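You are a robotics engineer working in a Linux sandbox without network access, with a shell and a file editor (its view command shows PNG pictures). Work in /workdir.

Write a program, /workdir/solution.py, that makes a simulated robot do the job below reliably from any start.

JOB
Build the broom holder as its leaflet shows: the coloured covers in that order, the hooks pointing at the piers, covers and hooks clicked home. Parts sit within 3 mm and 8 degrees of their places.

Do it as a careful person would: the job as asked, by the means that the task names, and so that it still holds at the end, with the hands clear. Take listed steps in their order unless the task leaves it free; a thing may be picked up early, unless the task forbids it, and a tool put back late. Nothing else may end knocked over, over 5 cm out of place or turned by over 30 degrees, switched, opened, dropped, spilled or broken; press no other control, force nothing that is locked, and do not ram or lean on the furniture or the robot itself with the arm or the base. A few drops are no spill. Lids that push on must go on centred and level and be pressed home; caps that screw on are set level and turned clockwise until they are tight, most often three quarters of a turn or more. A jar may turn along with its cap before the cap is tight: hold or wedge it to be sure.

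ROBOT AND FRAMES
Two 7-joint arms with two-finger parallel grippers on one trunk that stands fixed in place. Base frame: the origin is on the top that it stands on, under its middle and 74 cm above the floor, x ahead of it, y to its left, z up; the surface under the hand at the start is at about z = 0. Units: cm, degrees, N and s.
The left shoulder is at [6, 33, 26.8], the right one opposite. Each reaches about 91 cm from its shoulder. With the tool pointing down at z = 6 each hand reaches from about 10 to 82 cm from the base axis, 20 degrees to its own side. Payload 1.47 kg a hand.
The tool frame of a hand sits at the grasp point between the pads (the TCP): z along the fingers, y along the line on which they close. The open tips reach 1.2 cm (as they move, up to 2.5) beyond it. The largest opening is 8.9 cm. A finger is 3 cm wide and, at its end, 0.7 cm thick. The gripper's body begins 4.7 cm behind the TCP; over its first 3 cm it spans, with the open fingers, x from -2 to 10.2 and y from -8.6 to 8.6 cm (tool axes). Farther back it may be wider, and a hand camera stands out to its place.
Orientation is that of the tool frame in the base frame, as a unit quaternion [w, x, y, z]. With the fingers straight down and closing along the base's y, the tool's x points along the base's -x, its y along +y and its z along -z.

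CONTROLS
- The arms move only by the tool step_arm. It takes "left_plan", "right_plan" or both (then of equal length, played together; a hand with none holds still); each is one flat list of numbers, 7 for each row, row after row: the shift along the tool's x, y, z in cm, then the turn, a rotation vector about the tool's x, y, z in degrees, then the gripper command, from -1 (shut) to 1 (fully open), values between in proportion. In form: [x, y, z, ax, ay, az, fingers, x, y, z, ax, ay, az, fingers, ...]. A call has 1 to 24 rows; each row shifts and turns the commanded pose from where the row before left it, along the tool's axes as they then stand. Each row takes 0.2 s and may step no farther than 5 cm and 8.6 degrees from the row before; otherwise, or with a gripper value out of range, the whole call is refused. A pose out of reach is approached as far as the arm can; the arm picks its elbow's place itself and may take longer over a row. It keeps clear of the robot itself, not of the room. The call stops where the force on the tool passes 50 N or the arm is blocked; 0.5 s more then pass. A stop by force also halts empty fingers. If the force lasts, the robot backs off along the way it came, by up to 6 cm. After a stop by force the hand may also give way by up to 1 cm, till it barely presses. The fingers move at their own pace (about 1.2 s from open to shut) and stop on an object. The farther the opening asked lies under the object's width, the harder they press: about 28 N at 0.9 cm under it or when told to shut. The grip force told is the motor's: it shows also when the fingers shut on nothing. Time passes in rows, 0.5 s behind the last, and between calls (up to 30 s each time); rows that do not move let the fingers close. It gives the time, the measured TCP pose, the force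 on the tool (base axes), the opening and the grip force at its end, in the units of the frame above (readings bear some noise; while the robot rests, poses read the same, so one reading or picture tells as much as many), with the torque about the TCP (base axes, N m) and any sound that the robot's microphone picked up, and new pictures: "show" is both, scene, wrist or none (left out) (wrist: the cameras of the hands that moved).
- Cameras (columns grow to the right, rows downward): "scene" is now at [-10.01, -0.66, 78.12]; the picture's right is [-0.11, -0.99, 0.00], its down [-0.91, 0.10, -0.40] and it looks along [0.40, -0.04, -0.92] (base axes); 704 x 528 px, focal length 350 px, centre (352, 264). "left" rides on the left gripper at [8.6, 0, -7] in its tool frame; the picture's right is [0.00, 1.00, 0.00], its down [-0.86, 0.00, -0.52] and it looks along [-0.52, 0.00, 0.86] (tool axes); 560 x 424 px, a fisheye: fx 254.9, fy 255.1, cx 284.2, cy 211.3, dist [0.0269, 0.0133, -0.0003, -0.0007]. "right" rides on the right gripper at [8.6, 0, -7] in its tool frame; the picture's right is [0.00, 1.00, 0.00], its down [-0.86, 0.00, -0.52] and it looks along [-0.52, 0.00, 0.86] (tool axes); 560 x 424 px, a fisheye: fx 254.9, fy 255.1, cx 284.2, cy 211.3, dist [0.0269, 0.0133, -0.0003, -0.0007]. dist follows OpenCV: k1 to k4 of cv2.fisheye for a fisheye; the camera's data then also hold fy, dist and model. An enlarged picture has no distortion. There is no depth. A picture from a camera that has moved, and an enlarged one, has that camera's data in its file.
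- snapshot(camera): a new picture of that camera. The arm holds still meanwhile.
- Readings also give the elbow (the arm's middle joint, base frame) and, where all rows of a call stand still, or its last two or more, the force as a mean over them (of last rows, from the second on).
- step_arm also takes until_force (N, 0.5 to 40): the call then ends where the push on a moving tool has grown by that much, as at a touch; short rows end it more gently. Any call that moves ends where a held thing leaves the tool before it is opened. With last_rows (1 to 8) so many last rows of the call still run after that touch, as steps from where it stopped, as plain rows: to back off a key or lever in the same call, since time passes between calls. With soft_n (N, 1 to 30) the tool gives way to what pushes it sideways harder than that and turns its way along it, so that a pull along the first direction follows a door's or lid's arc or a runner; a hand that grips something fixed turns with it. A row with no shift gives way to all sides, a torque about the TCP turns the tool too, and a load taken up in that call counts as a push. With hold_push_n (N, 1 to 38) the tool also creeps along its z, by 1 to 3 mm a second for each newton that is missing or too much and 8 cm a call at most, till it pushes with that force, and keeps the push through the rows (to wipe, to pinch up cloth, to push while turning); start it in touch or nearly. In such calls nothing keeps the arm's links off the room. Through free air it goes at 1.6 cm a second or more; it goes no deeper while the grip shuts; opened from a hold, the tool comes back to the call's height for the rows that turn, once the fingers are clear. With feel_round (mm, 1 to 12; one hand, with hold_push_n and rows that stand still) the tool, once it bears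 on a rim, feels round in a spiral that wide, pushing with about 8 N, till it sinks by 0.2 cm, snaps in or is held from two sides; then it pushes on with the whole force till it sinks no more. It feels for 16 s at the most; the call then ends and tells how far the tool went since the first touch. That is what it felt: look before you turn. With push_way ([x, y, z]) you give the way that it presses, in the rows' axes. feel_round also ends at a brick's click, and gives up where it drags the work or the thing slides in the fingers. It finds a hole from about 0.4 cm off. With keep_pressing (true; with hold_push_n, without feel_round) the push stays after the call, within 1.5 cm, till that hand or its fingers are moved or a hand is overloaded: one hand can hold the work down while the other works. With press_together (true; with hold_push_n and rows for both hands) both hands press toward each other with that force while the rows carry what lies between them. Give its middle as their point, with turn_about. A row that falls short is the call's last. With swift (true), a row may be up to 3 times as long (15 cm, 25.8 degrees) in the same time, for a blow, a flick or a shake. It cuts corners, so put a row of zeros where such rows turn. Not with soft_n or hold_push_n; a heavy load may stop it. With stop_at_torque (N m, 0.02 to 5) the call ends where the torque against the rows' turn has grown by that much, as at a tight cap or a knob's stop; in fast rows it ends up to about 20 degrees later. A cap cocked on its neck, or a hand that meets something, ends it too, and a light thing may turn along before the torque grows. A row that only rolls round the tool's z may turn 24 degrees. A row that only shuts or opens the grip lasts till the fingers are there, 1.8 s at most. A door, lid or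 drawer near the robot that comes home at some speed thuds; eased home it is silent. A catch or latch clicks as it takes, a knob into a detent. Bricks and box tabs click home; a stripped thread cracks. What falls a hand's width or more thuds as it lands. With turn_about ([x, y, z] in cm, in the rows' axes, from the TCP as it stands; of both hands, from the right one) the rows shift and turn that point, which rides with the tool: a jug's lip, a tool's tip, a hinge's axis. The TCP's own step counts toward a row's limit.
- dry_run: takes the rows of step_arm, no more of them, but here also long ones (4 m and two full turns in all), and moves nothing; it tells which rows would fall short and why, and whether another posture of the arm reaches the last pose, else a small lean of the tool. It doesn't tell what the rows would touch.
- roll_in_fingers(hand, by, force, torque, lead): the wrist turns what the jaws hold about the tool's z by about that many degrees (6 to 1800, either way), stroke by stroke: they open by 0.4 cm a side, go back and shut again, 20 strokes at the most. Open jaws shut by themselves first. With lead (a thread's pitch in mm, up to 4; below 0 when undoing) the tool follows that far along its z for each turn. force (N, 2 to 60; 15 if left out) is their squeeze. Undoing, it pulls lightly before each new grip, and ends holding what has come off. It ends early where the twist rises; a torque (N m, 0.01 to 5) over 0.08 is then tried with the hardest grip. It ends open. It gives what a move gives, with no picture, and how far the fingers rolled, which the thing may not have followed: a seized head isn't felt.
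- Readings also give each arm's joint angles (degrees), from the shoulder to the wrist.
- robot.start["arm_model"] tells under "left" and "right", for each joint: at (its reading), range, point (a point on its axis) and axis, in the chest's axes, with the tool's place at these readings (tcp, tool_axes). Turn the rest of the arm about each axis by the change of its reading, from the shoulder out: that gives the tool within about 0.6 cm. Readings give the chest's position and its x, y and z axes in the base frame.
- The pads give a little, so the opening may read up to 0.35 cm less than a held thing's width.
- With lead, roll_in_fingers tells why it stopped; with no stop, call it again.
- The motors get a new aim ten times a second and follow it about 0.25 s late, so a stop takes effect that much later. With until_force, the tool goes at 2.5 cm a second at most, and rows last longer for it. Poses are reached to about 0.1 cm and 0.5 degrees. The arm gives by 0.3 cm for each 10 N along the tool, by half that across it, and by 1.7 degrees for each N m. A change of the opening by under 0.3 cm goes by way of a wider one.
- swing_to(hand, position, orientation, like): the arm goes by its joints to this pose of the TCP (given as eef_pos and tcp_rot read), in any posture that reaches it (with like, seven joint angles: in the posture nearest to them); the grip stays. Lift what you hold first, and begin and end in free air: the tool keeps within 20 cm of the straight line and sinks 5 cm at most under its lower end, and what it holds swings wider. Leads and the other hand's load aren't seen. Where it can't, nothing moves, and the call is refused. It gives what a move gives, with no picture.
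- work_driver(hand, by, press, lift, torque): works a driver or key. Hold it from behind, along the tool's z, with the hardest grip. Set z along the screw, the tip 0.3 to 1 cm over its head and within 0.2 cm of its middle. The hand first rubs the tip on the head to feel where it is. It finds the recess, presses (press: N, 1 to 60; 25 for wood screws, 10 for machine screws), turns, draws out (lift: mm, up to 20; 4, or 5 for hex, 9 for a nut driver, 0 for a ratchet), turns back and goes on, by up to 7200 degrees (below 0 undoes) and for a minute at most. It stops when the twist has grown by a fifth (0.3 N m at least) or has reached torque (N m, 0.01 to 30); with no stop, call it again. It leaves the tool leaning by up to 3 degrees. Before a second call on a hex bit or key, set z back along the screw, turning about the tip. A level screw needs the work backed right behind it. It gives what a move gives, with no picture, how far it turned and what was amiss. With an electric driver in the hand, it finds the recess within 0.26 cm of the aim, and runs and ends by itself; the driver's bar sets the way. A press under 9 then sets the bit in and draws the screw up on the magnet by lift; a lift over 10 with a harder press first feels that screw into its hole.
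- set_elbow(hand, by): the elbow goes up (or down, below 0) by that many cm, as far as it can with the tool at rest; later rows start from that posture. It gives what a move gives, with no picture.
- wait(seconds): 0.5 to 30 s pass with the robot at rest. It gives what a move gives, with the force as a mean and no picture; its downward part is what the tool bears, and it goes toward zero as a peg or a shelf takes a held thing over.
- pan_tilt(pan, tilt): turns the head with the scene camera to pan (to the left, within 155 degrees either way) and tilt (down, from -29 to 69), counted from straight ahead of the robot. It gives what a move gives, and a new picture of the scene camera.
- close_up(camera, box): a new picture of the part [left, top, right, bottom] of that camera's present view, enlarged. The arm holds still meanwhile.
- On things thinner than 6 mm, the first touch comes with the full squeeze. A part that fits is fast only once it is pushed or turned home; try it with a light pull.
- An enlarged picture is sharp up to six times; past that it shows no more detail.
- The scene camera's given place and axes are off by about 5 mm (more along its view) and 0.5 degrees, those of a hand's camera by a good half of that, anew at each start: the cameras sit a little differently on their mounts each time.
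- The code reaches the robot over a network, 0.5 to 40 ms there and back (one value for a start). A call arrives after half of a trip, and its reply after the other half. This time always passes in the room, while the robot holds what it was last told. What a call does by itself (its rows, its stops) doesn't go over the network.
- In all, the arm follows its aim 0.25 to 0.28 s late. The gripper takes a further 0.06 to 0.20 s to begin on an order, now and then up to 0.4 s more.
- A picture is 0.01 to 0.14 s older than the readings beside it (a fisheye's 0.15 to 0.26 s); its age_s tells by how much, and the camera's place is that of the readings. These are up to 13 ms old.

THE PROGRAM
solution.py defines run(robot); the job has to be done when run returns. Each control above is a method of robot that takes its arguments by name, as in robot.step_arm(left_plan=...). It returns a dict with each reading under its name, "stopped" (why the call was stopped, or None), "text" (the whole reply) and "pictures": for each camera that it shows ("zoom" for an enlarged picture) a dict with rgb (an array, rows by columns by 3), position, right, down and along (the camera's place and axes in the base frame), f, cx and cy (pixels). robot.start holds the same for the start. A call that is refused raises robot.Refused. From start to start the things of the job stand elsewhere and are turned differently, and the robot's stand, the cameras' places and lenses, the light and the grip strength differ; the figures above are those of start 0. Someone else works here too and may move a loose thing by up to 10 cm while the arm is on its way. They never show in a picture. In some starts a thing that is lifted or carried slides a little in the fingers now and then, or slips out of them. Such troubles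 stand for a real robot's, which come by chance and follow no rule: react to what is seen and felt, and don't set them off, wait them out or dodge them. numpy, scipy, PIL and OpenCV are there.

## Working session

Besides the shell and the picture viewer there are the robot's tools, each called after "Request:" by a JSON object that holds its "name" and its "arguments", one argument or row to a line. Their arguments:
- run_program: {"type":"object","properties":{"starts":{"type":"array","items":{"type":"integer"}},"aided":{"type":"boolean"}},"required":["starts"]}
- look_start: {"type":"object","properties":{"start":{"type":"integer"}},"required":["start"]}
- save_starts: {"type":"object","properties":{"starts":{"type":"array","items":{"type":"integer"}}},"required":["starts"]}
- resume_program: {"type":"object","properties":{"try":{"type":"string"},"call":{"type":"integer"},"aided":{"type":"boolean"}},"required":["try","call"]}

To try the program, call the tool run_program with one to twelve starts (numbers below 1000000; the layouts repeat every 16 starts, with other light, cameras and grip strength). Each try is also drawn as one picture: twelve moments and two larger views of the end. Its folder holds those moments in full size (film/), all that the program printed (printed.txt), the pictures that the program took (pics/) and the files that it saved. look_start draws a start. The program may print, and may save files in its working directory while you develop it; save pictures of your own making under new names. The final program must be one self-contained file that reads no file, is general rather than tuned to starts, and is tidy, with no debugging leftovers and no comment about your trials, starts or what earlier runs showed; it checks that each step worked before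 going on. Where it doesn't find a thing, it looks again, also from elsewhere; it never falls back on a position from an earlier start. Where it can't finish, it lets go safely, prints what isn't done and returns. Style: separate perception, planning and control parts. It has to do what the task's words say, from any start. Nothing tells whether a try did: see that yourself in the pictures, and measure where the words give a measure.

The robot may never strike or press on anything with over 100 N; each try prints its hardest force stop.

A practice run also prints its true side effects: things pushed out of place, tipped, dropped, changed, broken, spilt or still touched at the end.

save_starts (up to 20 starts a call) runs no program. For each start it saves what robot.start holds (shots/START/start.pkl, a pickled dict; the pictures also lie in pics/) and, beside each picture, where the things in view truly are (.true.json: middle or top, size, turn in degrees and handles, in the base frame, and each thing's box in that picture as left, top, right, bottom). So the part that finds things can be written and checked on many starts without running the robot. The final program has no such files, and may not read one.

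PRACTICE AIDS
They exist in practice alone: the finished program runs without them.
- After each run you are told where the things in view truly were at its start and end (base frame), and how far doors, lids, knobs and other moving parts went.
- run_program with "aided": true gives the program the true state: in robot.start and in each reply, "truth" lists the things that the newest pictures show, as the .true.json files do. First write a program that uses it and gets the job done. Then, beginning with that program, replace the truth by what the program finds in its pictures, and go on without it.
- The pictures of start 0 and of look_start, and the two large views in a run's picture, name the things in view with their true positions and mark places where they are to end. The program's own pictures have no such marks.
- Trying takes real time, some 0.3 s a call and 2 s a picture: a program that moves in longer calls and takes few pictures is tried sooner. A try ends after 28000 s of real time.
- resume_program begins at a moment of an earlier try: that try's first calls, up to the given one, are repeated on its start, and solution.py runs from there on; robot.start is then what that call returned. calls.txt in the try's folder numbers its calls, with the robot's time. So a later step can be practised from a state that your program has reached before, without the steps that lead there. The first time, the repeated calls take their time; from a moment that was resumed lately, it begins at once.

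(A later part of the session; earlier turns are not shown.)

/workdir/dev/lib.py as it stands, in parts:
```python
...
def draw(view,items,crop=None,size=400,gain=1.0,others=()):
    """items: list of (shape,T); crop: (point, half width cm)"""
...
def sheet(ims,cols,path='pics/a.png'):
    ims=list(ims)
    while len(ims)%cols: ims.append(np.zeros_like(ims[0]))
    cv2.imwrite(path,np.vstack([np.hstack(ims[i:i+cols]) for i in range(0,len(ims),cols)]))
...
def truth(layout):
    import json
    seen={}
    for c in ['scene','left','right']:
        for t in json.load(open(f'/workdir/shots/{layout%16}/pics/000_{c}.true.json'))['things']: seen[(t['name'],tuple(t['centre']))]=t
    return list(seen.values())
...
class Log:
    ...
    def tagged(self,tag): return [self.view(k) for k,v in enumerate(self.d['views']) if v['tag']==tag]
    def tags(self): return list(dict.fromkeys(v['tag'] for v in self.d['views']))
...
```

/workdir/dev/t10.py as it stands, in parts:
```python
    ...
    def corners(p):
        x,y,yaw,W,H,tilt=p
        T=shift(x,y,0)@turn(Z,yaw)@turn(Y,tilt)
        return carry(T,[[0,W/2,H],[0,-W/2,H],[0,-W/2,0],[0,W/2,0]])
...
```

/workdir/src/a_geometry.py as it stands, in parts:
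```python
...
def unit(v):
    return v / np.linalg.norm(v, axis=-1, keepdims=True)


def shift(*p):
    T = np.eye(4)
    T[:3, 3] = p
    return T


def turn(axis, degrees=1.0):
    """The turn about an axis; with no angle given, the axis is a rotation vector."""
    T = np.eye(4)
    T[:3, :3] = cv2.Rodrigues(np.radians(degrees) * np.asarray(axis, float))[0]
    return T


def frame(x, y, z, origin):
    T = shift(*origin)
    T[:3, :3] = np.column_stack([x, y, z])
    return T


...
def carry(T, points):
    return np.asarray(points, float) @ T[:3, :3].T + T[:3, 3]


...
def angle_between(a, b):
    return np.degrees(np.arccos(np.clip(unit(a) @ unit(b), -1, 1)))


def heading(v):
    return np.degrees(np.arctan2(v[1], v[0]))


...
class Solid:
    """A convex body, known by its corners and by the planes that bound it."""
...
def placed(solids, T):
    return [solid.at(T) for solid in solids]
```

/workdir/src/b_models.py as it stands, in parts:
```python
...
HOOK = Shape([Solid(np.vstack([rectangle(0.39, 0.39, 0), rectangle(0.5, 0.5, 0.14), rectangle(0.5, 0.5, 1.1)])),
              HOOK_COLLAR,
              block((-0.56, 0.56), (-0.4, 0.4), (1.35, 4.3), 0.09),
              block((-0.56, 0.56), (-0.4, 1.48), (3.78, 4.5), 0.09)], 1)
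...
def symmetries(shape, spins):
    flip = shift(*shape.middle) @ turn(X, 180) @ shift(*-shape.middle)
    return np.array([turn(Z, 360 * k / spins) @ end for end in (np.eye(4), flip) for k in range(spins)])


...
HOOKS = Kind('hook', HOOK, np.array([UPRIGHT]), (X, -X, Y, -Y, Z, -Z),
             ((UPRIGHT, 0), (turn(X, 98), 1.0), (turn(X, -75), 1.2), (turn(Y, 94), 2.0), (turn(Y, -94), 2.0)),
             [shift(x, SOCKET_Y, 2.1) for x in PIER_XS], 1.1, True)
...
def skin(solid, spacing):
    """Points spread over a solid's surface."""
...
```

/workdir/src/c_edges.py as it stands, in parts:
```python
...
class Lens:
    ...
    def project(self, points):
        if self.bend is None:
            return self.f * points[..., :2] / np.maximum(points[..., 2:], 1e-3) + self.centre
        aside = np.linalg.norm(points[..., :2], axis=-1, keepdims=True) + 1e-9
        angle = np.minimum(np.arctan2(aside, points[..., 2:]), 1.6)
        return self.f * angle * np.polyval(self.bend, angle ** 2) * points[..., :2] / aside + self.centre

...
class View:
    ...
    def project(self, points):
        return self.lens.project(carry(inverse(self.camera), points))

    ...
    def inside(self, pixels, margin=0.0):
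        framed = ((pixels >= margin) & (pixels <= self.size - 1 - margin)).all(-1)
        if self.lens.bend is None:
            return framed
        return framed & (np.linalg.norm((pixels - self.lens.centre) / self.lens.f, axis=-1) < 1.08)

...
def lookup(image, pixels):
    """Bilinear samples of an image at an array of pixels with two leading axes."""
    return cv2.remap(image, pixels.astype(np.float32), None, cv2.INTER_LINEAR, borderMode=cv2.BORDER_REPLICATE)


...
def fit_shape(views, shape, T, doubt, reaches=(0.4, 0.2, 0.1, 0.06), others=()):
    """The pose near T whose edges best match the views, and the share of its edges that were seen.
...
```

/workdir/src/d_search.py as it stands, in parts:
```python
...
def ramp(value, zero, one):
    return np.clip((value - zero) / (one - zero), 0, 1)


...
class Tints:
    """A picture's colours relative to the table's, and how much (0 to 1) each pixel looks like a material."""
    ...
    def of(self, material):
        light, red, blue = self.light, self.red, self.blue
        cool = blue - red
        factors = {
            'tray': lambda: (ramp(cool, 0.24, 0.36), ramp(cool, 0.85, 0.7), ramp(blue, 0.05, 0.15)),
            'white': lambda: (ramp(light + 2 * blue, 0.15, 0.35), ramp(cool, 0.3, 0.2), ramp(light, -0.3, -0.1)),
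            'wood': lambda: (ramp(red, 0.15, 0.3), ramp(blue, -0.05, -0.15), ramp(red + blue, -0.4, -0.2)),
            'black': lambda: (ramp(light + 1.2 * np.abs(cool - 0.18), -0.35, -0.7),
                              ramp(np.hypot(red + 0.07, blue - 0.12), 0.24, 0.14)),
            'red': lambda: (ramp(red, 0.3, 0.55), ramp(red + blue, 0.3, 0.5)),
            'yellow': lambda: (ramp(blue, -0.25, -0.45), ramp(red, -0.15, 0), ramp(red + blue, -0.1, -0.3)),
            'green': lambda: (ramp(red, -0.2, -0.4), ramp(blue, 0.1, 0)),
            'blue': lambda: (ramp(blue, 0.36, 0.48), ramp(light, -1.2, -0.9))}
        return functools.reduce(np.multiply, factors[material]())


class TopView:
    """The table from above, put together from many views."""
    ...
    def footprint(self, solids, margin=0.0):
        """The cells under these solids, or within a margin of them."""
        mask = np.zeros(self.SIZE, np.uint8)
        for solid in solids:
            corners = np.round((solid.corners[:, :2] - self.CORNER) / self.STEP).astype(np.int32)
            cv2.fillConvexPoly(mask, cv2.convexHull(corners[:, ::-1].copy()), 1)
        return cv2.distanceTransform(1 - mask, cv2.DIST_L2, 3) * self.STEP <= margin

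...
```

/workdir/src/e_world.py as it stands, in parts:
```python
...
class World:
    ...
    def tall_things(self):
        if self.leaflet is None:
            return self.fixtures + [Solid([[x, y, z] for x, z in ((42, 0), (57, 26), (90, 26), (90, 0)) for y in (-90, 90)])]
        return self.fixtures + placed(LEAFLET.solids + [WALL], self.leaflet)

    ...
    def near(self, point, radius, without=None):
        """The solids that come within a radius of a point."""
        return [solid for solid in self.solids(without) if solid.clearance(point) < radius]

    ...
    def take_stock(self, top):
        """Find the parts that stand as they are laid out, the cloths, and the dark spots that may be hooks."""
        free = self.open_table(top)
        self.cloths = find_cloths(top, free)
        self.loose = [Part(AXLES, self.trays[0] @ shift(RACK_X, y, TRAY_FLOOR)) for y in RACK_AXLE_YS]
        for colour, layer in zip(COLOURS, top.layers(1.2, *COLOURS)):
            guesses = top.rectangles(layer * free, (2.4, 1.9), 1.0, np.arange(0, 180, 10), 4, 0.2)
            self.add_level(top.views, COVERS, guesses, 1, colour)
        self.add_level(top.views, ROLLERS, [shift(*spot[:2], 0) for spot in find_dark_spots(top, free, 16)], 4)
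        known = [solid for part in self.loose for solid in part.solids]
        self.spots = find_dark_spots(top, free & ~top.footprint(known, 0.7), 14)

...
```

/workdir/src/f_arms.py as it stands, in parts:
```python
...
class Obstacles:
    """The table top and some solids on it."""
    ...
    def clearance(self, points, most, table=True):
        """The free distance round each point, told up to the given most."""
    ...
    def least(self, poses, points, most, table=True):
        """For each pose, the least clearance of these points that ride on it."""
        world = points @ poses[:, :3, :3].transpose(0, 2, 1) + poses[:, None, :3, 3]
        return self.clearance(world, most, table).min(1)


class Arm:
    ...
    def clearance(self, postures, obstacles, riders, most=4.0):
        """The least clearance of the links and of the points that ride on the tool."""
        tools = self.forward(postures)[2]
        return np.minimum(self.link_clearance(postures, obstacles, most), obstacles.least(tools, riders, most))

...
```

View /workdir/pics/a.png

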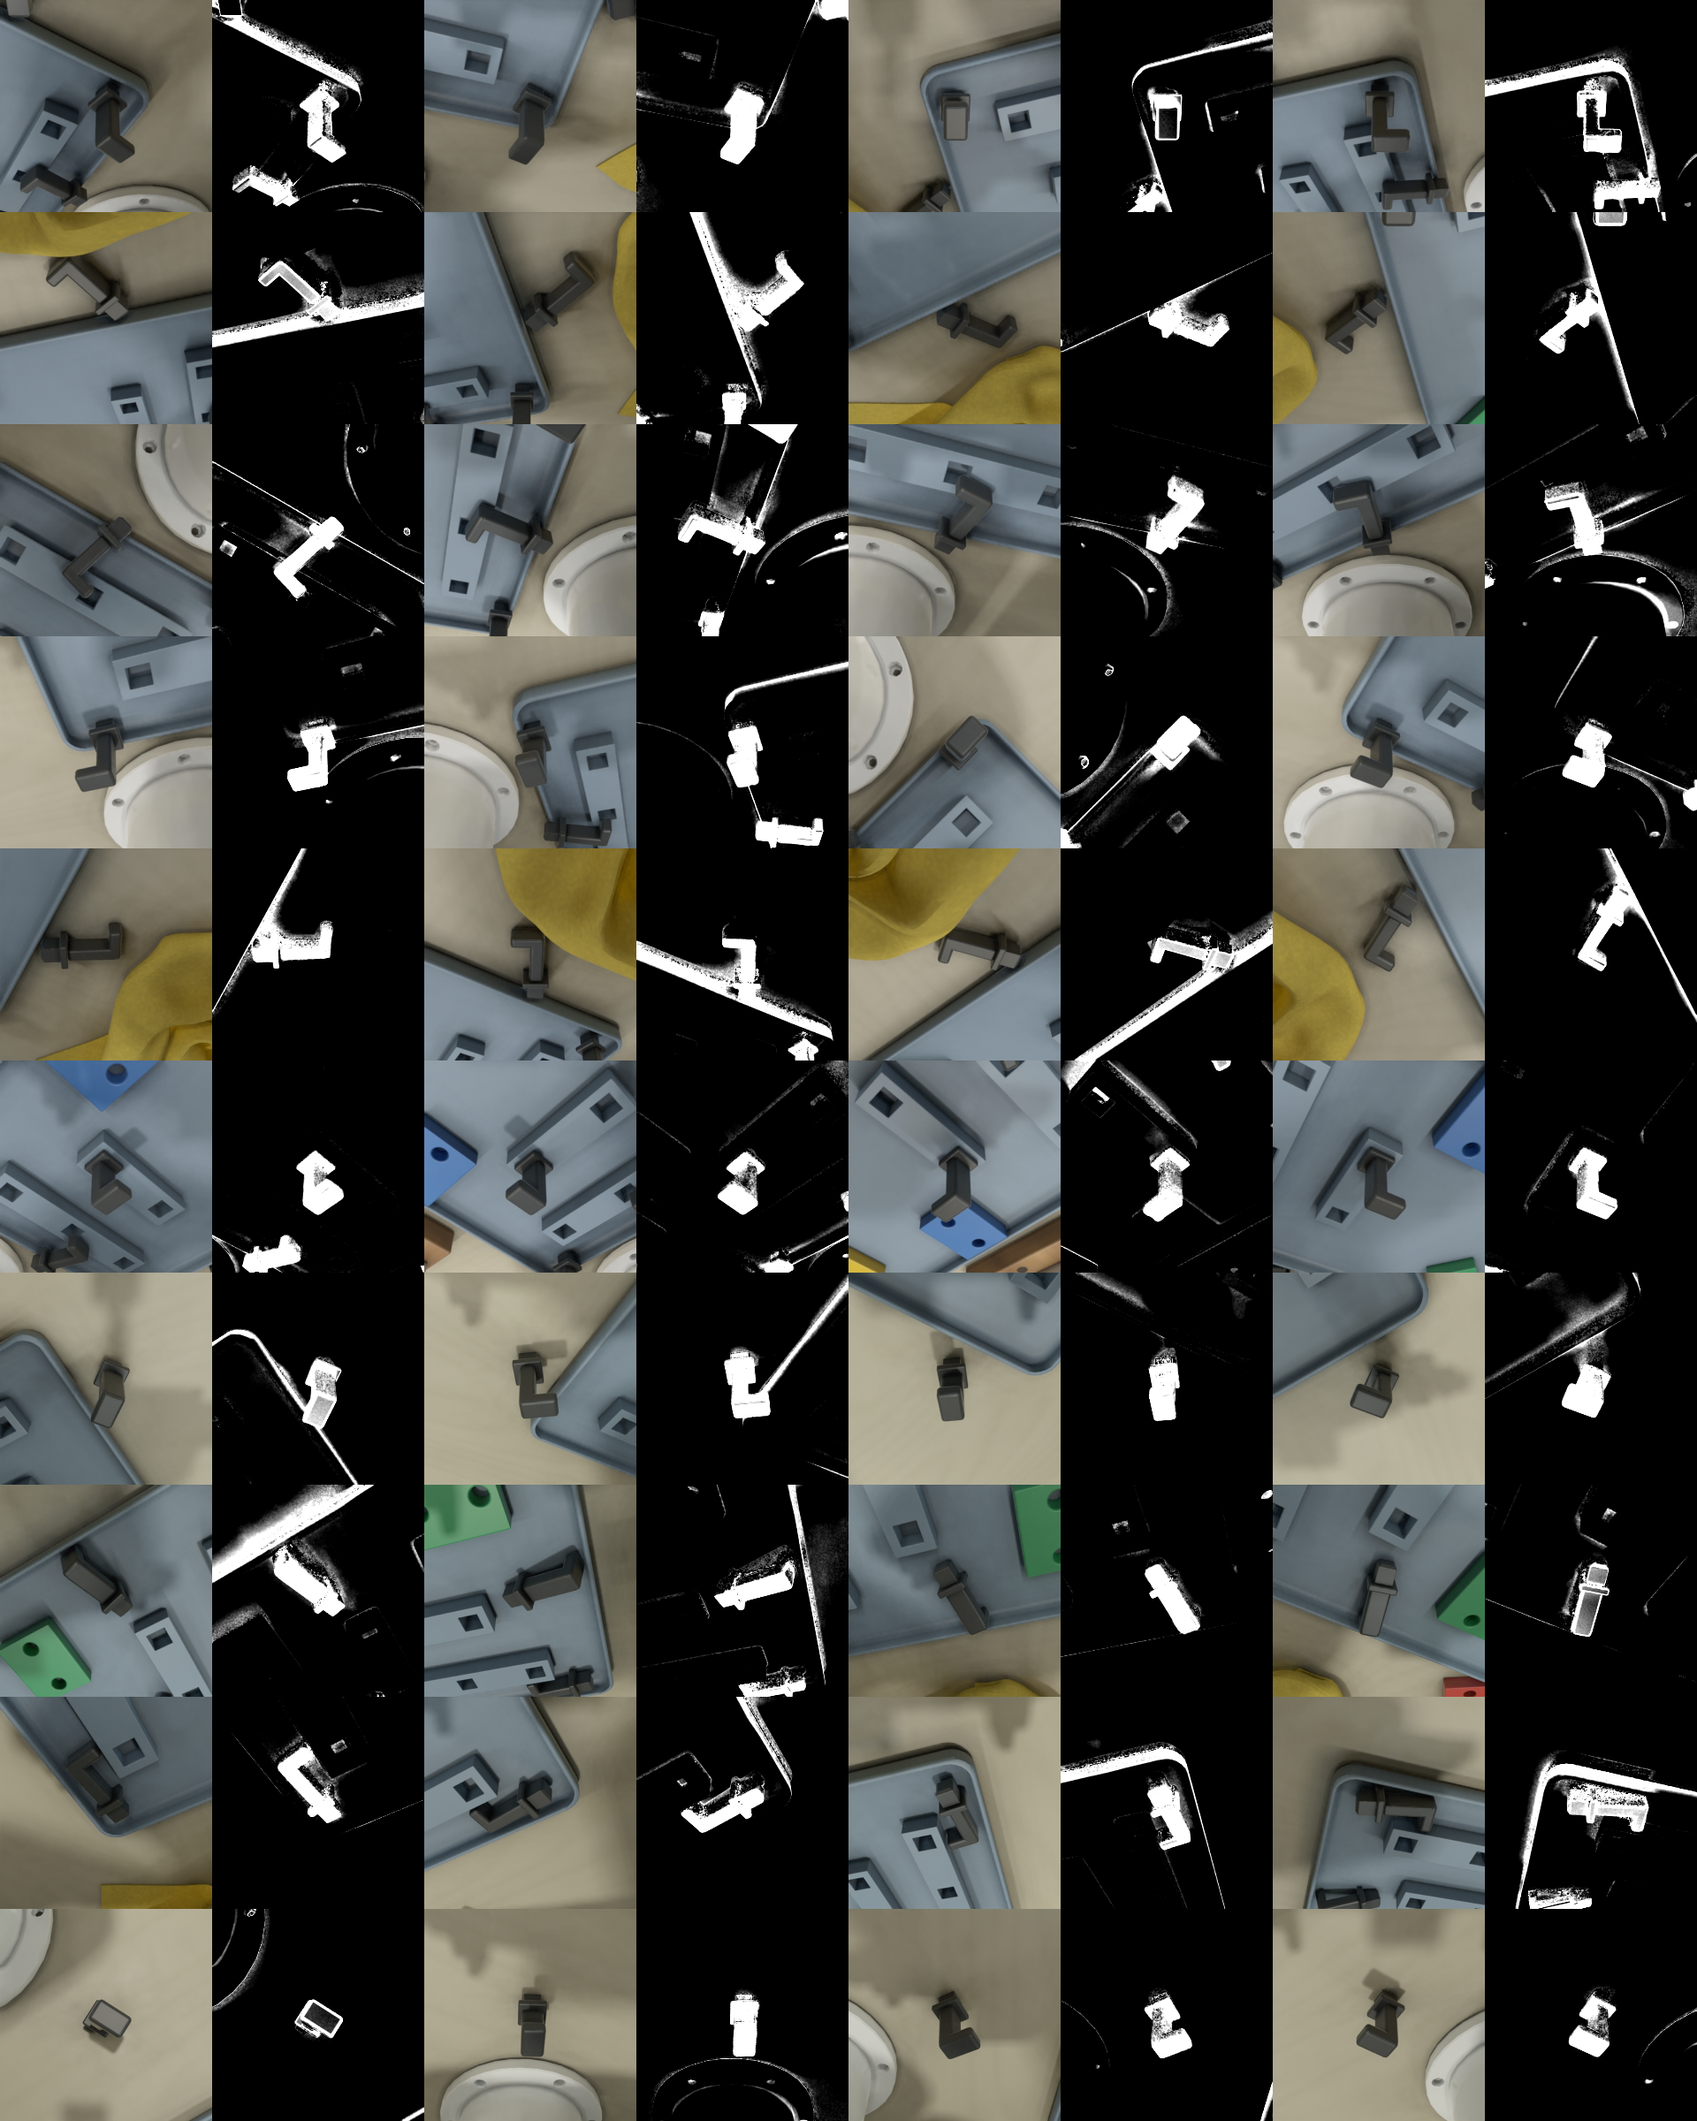

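```bash
cd /workdir && cat >> src/d_search.py <<'EOF'


class Volume:
    """How much the space round a point looks like a material from all views at once."""

    STEP, SIZE = 0.15, np.array([64, 64, 64])

    def __init__(self, views, material, point, others):
        self.corner = np.append(point[:2] - self.STEP * self.SIZE[:2] / 2, max(point[2] - 5, -0.3))
        self.points = self.corner + self.STEP * np.moveaxis(np.indices(self.SIZE), 0, -1)
        flat = self.points.reshape(self.SIZE[0], -1, 3)
        total, weights = np.zeros((2, *flat.shape[:2]))
        for view in views:
            tints, pixels = Tints(view), view.project(flat)
            weight = lookup(tints.open, pixels) * view.inside(pixels)
            total += weight * np.log(0.15 + 0.85 * lookup(cv2.blur(tints.of(material), (3, 3)), pixels))
            weights += weight
        values = np.exp(total / np.maximum(weights, 1)) * (weights > 1.5)
        self.values = values.reshape(self.SIZE).astype(np.float32)
        self.leave_out(others)

    def leave_out(self, solids):
        self.values[Obstacles(solids).clearance(self.points, 0.1) < -0.1] = 0

    def fill(self, axes, places, points):
        """The mean value at some points, for each of the axes (3 x 3) with each of its places."""
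        world = (points @ axes.transpose(0, 2, 1))[:, None] + (places - self.corner)[..., None, :]
        i, j, k = np.moveaxis(np.clip(np.rint(world / self.STEP).astype(np.int32), 0, self.SIZE - 1), -1, 0)
        return self.values[i, j, k].mean(-1)

    def poses(self, kind, most):
        """Some distinct poses in which a part fills the volume best, with how well they do."""
        core, body = core_and_body(kind.shape)
        lattice, values = self.points[8:-8:2, 8:-8:2, ::2].reshape(-1, 3), self.values[8:-8:2, 8:-8:2, ::2].ravel()
        places = lattice[np.argsort(-values)[:min(400, max((values > 0.6).sum(), 20))]]
        axes = distinct_turns(kind)
        coarse = np.vstack([self.fill(some, places[None], body[::len(body) // 32]) for some in np.array_split(axes, 12)])
        random, found = np.random.default_rng(0), []
        for k in np.argsort(-coarse.max(1))[:30]:
            R, place = axes[k], places[coarse[k].argmax()]
            for scale in (1, 1, 0.7, 0.5, 0.35, 0.25):
                spread = scale * random.normal(size=(80, 6)) * (np.arange(80) > 0)[:, None]
                Rs, moved = Rotation.from_rotvec(0.12 * spread[:, 3:]).as_matrix() @ R, place + 0.13 * spread[:, :3]
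                fills = self.fill(Rs, moved[:, None], body)[:, 0]
                R, place = Rs[fills.argmax()], moved[fills.argmax()]
            found.append((fills.max(), frame(*R.T, place) @ shift(*-core)))
        best = []
        for fill, T in sorted(found, key=lambda item: -item[0]):
            if len(best) < most and all(not alike(kind, T, other, 0.5, 20) for _, other in best):
                best.append((fill, T))
        return best


def misfit(kind, A, B):
    """How far apart the middles of two poses of a part are, and by what angle they differ at the least."""
    traces = np.einsum('sij,ij->s', A[:3, :3] @ kind.symmetries[:, :3, :3], B[:3, :3])
    angle = np.degrees(np.arccos(np.clip((traces.max() - 1) / 2, -1, 1)))
    if len(kind.symmetries) > 4:
        angle = np.degrees(np.arccos(min(abs(A[:3, 2] @ B[:3, 2]), 1)))
    return np.linalg.norm(carry(A, kind.shape.middle) - carry(B, kind.shape.middle)), angle


def alike(kind, A, B, distance, angle):
    return (np.array(misfit(kind, A, B)) < (distance, angle)).all()


@functools.lru_cache(maxsize=None)
def core_and_body(shape):
    """A point deep in the shape, and points just under its surface, counted from that point."""
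    points = [p + 0.1 * unit(solid.corners.mean(0) - p) for solid in shape.solids for p in [skin(solid, 0.5)]]
    core = shape.middle * Z
    return core, np.vstack(points) - core


@functools.lru_cache(maxsize=None)
def distinct_turns(kind):
    """Turns that come within about 15 degrees of every way in which the part can lie."""
    tips = [turn(Z, yaw) @ turn(X, tilt) for tilt in range(0, 181, 18)
            for yaw in np.arange(0, 360, 360 / max(round(20 * np.sin(np.radians(tilt))), 1))
            if tilt <= 90 or len(kind.symmetries) == 1]
    spins = range(0, 720 // max(len(kind.symmetries), 2), 20)
    return np.array([(tip @ turn(Z, spin))[:3, :3] for tip in tips for spin in spins])


FREE_DOUBT = [0.5, 0.5, 0.5, 12, 12, 12]


def find_parts(views, kind, material, point, others, most=1):
    """The poses of parts that lie in any way near a point, from views of it from several sides."""
    volume, found = Volume(views, material, point, others), []
    while len(found) < most:
        fits = [(fill, *fit_shape(views, kind.shape, T, FREE_DOUBT, (0.3, 0.2, 0.1, 0.06), others))
                for fill, T in volume.poses(kind, 4) if fill > 0.5]
        fill, T, share = max(fits, key=lambda fit: fit[0] + fit[2], default=(0, None, 0))
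        find_parts.log.append(sorted([(round(float(f),2),round(float(s),2)) for f,_,s in fits],key=lambda x:-sum(x)))
        if share < 0.5 or fill + share < 1.3:
            break
        found.append(T)
        others = others + placed(kind.shape.solids, T)
        volume.leave_out([Solid(carry(T, kind.shape.middle + 1.15 * (kind.shape.corners - kind.shape.middle)))])
    return found
find_parts.log=[]


EOF
cat > dev/v2.py <<'EOF'
exec(open('/workdir/dev/lib.py').read())
ims=[]
for run in sys.argv[1:]:
    L=Log(run); w=L.world(); tr=[t for t in truth(int(run.split('start')[1])) if 'hook' in t['name']]
    for tag in L.tags()[1:]:
        vs=L.tagged(tag); p=vs[0].point; t0=time.time(); find_parts.log=[]
        Ts=find_parts(vs,HOOKS,'black',p,w.near(p,10),2)
        print(run,tag,p.round(1),round(time.time()-t0,1),find_parts.log)
        for T in Ts:
            c=carry(T,(0,0,2.25)); t=min(tr,key=lambda t:np.linalg.norm(t['centre']-c))
            print('     ',c.round(2),round(heading(T[:3,0])),round(angle_between(T[:3,2],Z)),'|',(t['centre'],t['yaw'],t['tilt']) if np.linalg.norm(t['centre']-c)<1.5 else '')
        ims+=[draw(v,[(HOOK,T) for T in Ts],(p,3.8),200,1.5) for v in vs]
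sheet(ims,8)
EOF
python3 dev/v2.py start96 start115
```

```text
start96 spot0 [ 16.  -44.8   2.2] 3.0 [[(0.77, 0.77), (0.72, 0.53), (0.71, 0.47), (0.71, 0.37)], []]
      [ 15.99 -44.76   2.61] 74 0 | ([15.7, -44.7, 2.7], 75.0, 0)
start96 spot1 [ 22.8 -47.2   2. ] 3.6 [[(0.81, 0.5), (0.78, 0.5), (0.79, 0.39), (0.79, 0.38)], []]
      [ 23.15 -48.76   0.93] 29 89 | 
start96 spot2 [ 14.5 -37.2   2.1] 4.4 [[(0.9, 0.76), (0.85, 0.6), (0.86, 0.54), (0.84, 0.37)], [(0.55, 0.35), (0.57, 0.33), (0.55, 0.28), (0.54, 0.24)]]
      [ 15.49 -37.38   2.05] -14 84 | ([15.6, -37.0, 2.1], 0.0, 84)
start96 spot3 [ 14.5 -29.    2.2] 3.1 [[(0.95, 0.77), (0.9, 0.53), (0.89, 0.5), (0.88, 0.48)], []]
      [ 14.66 -29.     2.63] 1 1 | ([14.6, -28.6, 2.7], 1.0, 0)
start96 spot4 [ 24. -50.   2.] 5.0 [[(0.79, 0.71), (0.79, 0.42), (0.77, 0.44), (0.77, 0.35)], [(0.52, 0.31), (0.51, 0.26), (0.51, 0.26), (0.51, 0.22)]]
      [ 23.   -48.86   0.71] 94 93 | 
start96 spot5 [ 23.5 -34.    2.3] 2.3 [[(0.74, 0.34), (0.72, 0.34), (0.72, 0.31), (0.72, 0.27)]]
start115 spot0 [ 28.2 -19.5   2.1] 3.9 [[(0.94, 0.82), (0.9, 0.57), (0.88, 0.53), (0.89, 0.5)], []]
      [ 28.32 -19.26   2.27] -143 1 | ([28.6, -19.6, 2.3], -143.0, 0)
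start115 spot1 [ 34.5 -38.    1.8] 3.8 [[(0.76, 0.81), (0.75, 0.64), (0.75, 0.59), (0.74, 0.44)], []]
      [ 34.69 -38.57   1.52] -164 75 | 
start115 spot2 [ 25.2 -38.8   1.8] 3.7 [[(0.82, 0.76), (0.8, 0.74), (0.79, 0.63), (0.79, 0.55)], []]
      [ 25.28 -37.77   1.14] 74 94 | ([25.7, -37.8, 1.2], 98.0, 94)
start115 spot3 [ 16.2 -28.    2.3] 2.1 [[(0.72, 0.76), (0.7, 0.54), (0.7, 0.51), (0.7, 0.5)], []]
      [ 15.97 -28.22   2.32] -63 1 | ([16.3, -28.1, 2.3], -63.0, 0)
```

View /workdir/pics/a.png

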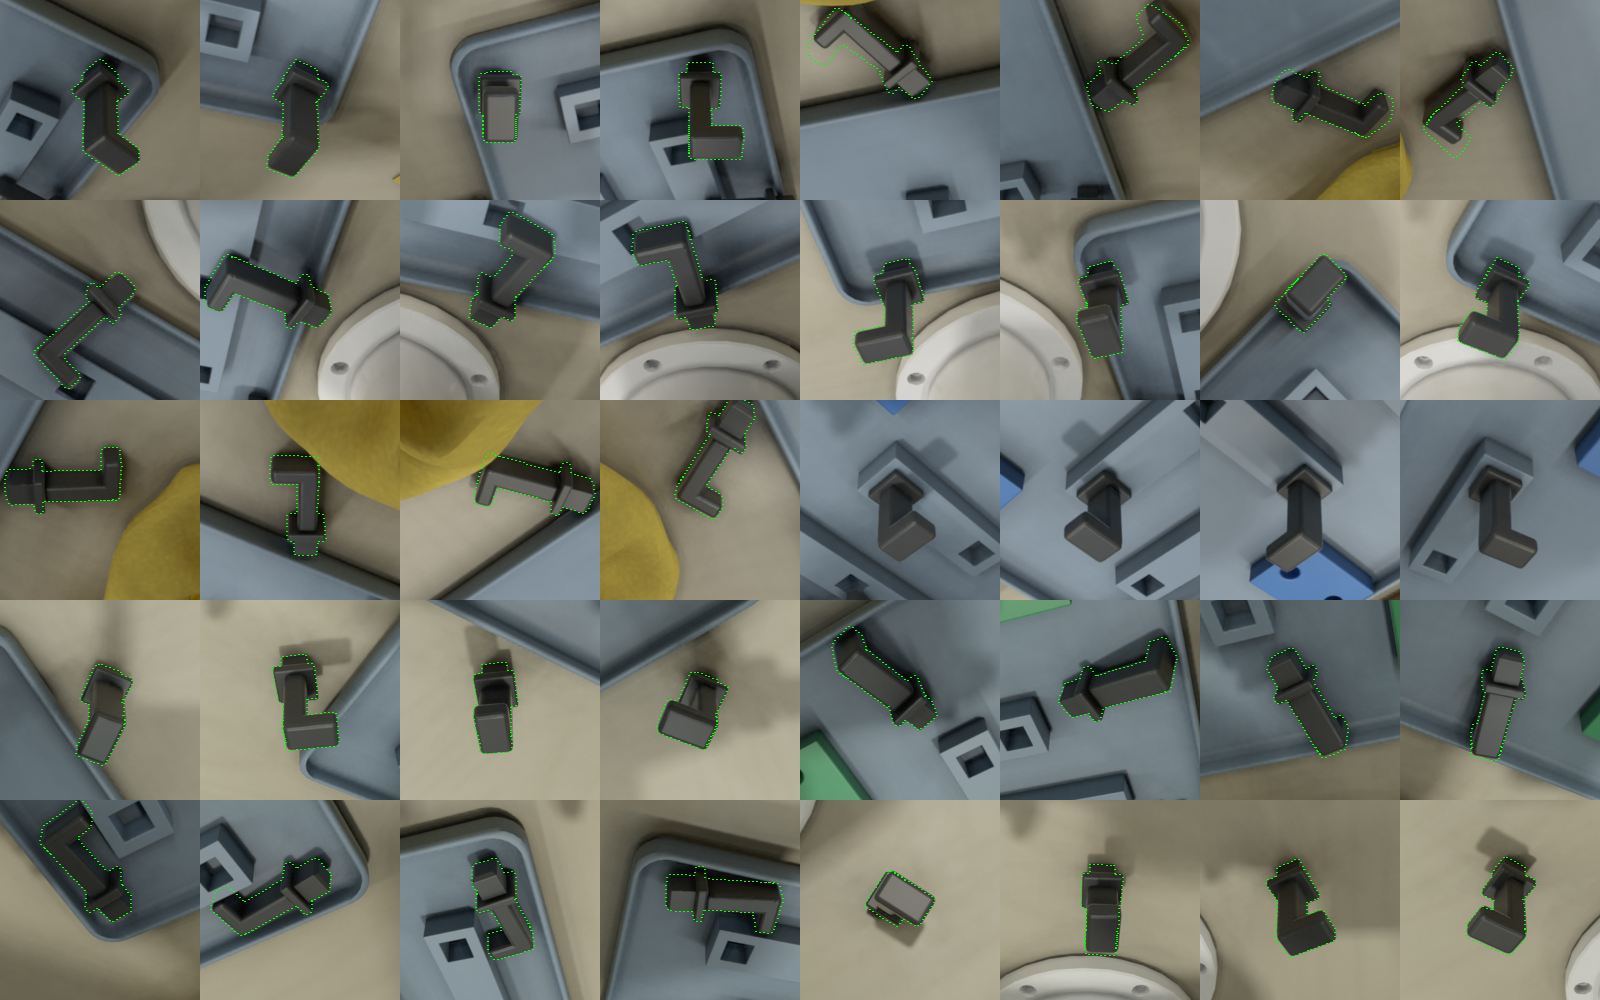

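```bash
cd /workdir && python3 - <<'EOF'
s=open('src/d_search.py').read()
s=s.replace("""            'black': lambda: (ramp(light + 1.2 * np.abs(cool - 0.18), -0.35, -0.7),
                              ramp(np.hypot(red + 0.07, blue - 0.12), 0.24, 0.14)),
""","""            'black': lambda: (ramp(light + 4 * np.clip(grey, 0.02, 0.11), 0.02, -0.22), ramp(grey, 0.24, 0.14)),
""").replace("        cool = blue - red\n","        cool, grey = blue - red, np.hypot(red + 0.06, blue - 0.14)\n")
s=s.replace("        self.leave_out(others)\n","        self.put(others, 0.45)\n").replace('''    def leave_out(self, solids):
        self.values[Obstacles(solids).clearance(self.points, 0.1) < -0.1] = 0
''','''    def put(self, solids, value):
        self.values[Obstacles(solids).clearance(self.points, 0.1, table=False) < 0] = value
''')
a=s.index("def find_parts(")
s=s[:a]+'''def find_parts(views, kind, material, point, others, most=1):
    """The poses of parts that lie in any way near a point, from views of it from several sides."""
    volume, found, shape = Volume(views, material, point, others), [], kind.shape
    core, body = core_and_body(shape)

    def judged(guess):
        T, share = fit_shape(views, shape, guess, FREE_DOUBT, (0.3, 0.2, 0.1, 0.06), others)
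        sunk = max(0, -carry(T, shape.corners)[:, 2].min() - 0.15)
        return share + 0.5 * volume.fill(T[None, :3, :3], carry(T, core)[None, None], body)[0, 0] - sunk, T

    while len(found) < most:
        fits = [judged(T) for fill, T in volume.poses(kind, 5) if fill > 0.55]
        merit, T = max(fits, key=lambda fit: fit[0], default=(0, None))
        if merit > 0.65 and len(kind.symmetries) == 1:
            rolls = [turn(Z, angle) for angle in (-90, -55, -25, 25, 55, 90, 180)]
            fits += [judged(T @ roll) for roll in rolls]
            merit, T = max(fits, key=lambda fit: fit[0])
        find_parts.log.append((round(merit,2),[round(float(m),2) for m,U in sorted(fits,key=lambda x:-x[0]) if not alike(kind,T,U,0.3,8)][:1]))
        if merit < 0.93:
            break
        found.append(T)
        others = others + placed(shape.solids, T)
        volume.put([Solid(carry(T, shape.middle + 1.15 * (shape.corners - shape.middle)))], 0)
    return found
find_parts.log=[]


'''
open('src/d_search.py','w').write(s)
s=open('src/e_world.py').read()
s=s.replace("top.footprint(known, 0.7), 14)","top.footprint(known, 1.2), 14)")
open('src/e_world.py','w').write(s)
EOF
python3 dev/v2.py start96 start115 | sed 's/np.float64//g'; cat > dev/v3.py <<'EOF'
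exec(open('/workdir/dev/lib.py').read())
for run in sys.argv[1:]:
    L=Log(run); w=L.world(); vs=[v for v in L.tagged('') if v.point is None]
    w.take_stock(TopView(vs,w.tall_things())); print(run,len(w.loose)); print(np.array(w.spots).T.round(1))
EOF
python3 dev/v3.py start96 start115
```

```text
start96 spot0 [ 16.  -44.8   2.2] 4.9 [((1.18), [0.94]), ((-1.99), [-2.18])]
      [ 15.99 -44.76   2.62] 75 0 | ([15.7, -44.7, 2.7], 75.0, 0)
start96 spot1 [ 22.8 -47.2   2. ] 2.7 [((0.89), [0.86])]
start96 spot2 [ 14.5 -37.2   2.1] 5.4 [((1.19), [0.98]), ((0.36), [0.11])]
      [ 15.49 -37.38   2.05] -14 84 | ([15.6, -37.0, 2.1], 0.0, 84)
start96 spot3 [ 14.5 -29.    2.2] 3.7 [((1.21), [0.96]), (0, [])]
      [ 14.66 -29.     2.63] 1 1 | ([14.6, -28.6, 2.7], 1.0, 0)
start96 spot4 [ 24. -50.   2.] 2.9 [((0.82), [0.81])]
start96 spot5 [ 23.5 -34.    2.3] 2.9 [((1.18), [0.84]), (0, [])]
      [ 23.28 -33.99   2.72] -89 1 | 
start115 spot0 [ 28.2 -19.5   2.1] 3.1 [((1.29), [1.01]), (0, [])]
      [ 28.32 -19.26   2.27] -143 1 | ([28.6, -19.6, 2.3], -143.0, 0)
start115 spot1 [ 34.5 -38.    1.8] 4.9 [((1.21), [1.04]), ((-1.1), [-1.41])]
      [ 34.69 -38.57   1.52] -164 75 | 
start115 spot2 [ 25.2 -38.8   1.8] 5.2 [((1.15), [1.05]), ((-0.82), [-1.0])]
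      [ 25.27 -37.77   1.14] 88 94 | ([25.7, -37.8, 1.2], 98.0, 94)
start115 spot3 [ 16.2 -28.    2.3] 3.9 [((1.15), [0.91]), (0, [])]
      [ 15.97 -28.22   2.32] -63 1 | ([16.3, -28.1, 2.3], -63.0, 0)
start96 12
[[ 16.   22.8  14.2  14.5  24.   23.5  17.   14.   14.2   6.5  14.   35.2  14.   18. ]
 [-44.8 -47.2 -37.  -28.8 -50.  -34.  -37.5 -39.8 -34.2  11.5 -31.5 -46.5 -43.  -46.5]
 [  2.2   2.    2.1   2.2   2.    2.3   2.4   1.8   2.5   3.2   1.8   1.7   1.7   1.9]]
start115 12
[[ 25.2  34.5  28.5  35.8  25.2  35.2  16.2  29.2  37.   38.5  35.2  43.5  32.8  41.2]
 [-37.  -38.  -19.5 -28.5 -39.8 -40.5 -28.   43.8 -26.   43.8  43.8 -41.8 -41.8  43.8]
 [  2.    2.    2.2   1.9   1.9   2.    2.3   2.    1.6   2.    1.9   1.7   1.7   2. ]]
```

```bash
cd /workdir && cat > dev/v4.py <<'EOF'
exec(open('/workdir/dev/lib.py').read())
L=Log(sys.argv[1]); w=L.world(); ims=[]
for tag in sys.argv[2:]:
    vs=L.tagged(tag); p=vs[0].point; o=w.near(p,10)
    V=Volume(vs,'black',p,o); H=V.poses(HOOKS,5)
    for f,T in H:
        U,s=fit_shape(vs,HOOK,T,FREE_DOUBT,(0.3,0.2,0.1,0.06),o); print(round(f,2),carry(T,(0,0,2.25)),T[:3,2],T[:3,1],'->',round(s,2),carry(U,(0,0,2.25)),U[:3,1],carry(U,HOOK.corners)[:,2].min().round(2))
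    for v in vs:
        ims.append(draw(v,[(HOOK,H[0][1])],(p,3.8),200,1.5)); t=Tints(v); im=v.image; v.image=np.dstack([t.of('black')*255]*3); ims.append(draw(v,[(HOOK,H[0][1])],(p,3.8),200,1)); v.image=im
sheet(ims,8)
EOF
python3 dev/v4.py start96 spot1 spot4
```

```text
0.82 [ 23.088 -48.421   0.927] [ 0.537 -0.837 -0.104] [0.522 0.233 0.821] -> 0.44 [ 23.068 -48.554   1.092] [0.563 0.319 0.763] 0.05
0.82 [ 23.124 -48.58    0.937] [ 0.523 -0.85  -0.058] [0.851 0.518 0.089] -> 0.46 [ 23.137 -48.632   1.069] [ 0.868  0.495 -0.019] 0.29
0.81 [ 23.297 -48.566   1.008] [ 0.588 -0.808 -0.028] [ 0.087  0.097 -0.991] -> 0.44 [ 23.22  -48.598   1.152] [ 0.137  0.039 -0.99 ] -0.31
0.81 [ 23.303 -48.406   1.045] [ 0.574 -0.812 -0.101] [-0.268 -0.07  -0.961] -> 0.35 [ 23.301 -48.502   1.114] [-0.264 -0.062 -0.962] -0.64
0.81 [ 23.307 -48.514   0.848] [ 0.65  -0.755 -0.081] [0.128 0.003 0.992] -> 0.35 [ 23.324 -48.54    0.855] [ 0.076 -0.067  0.995] 0.14
0.81 [ 22.897 -47.227  -0.086] [ 0.1    0.08  -0.992] [-0.119 -0.989 -0.092] -> 0.35 [ 22.877 -47.2    -0.249] [-0.094 -0.989 -0.114] -2.67
0.81 [ 22.987 -47.362  -0.146] [ 0.295 -0.009 -0.955] [-0.94  -0.185 -0.288] -> 0.34 [ 22.989 -47.394  -0.182] [-0.939 -0.153 -0.309] -2.78
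0.8 [ 22.969 -47.441  -0.32 ] [-0.186  0.036  0.982] [-0.978  0.084 -0.189] -> 0.36 [ 23.027 -47.385  -0.397] [-0.969  0.165 -0.184] -2.68
0.8 [ 22.954 -47.468  -0.643] [ 0.29   0.039 -0.956] [-0.928 -0.233 -0.291] -> 0.35 [ 22.976 -47.458  -0.568] [-0.904 -0.291 -0.315] -3.17
0.8 [ 23.014 -48.539   0.959] [ 0.483 -0.874 -0.061] [0.739 0.369 0.563] -> 0.41 [ 23.096 -48.563   1.007] [0.688 0.343 0.64 ] -0.01
```

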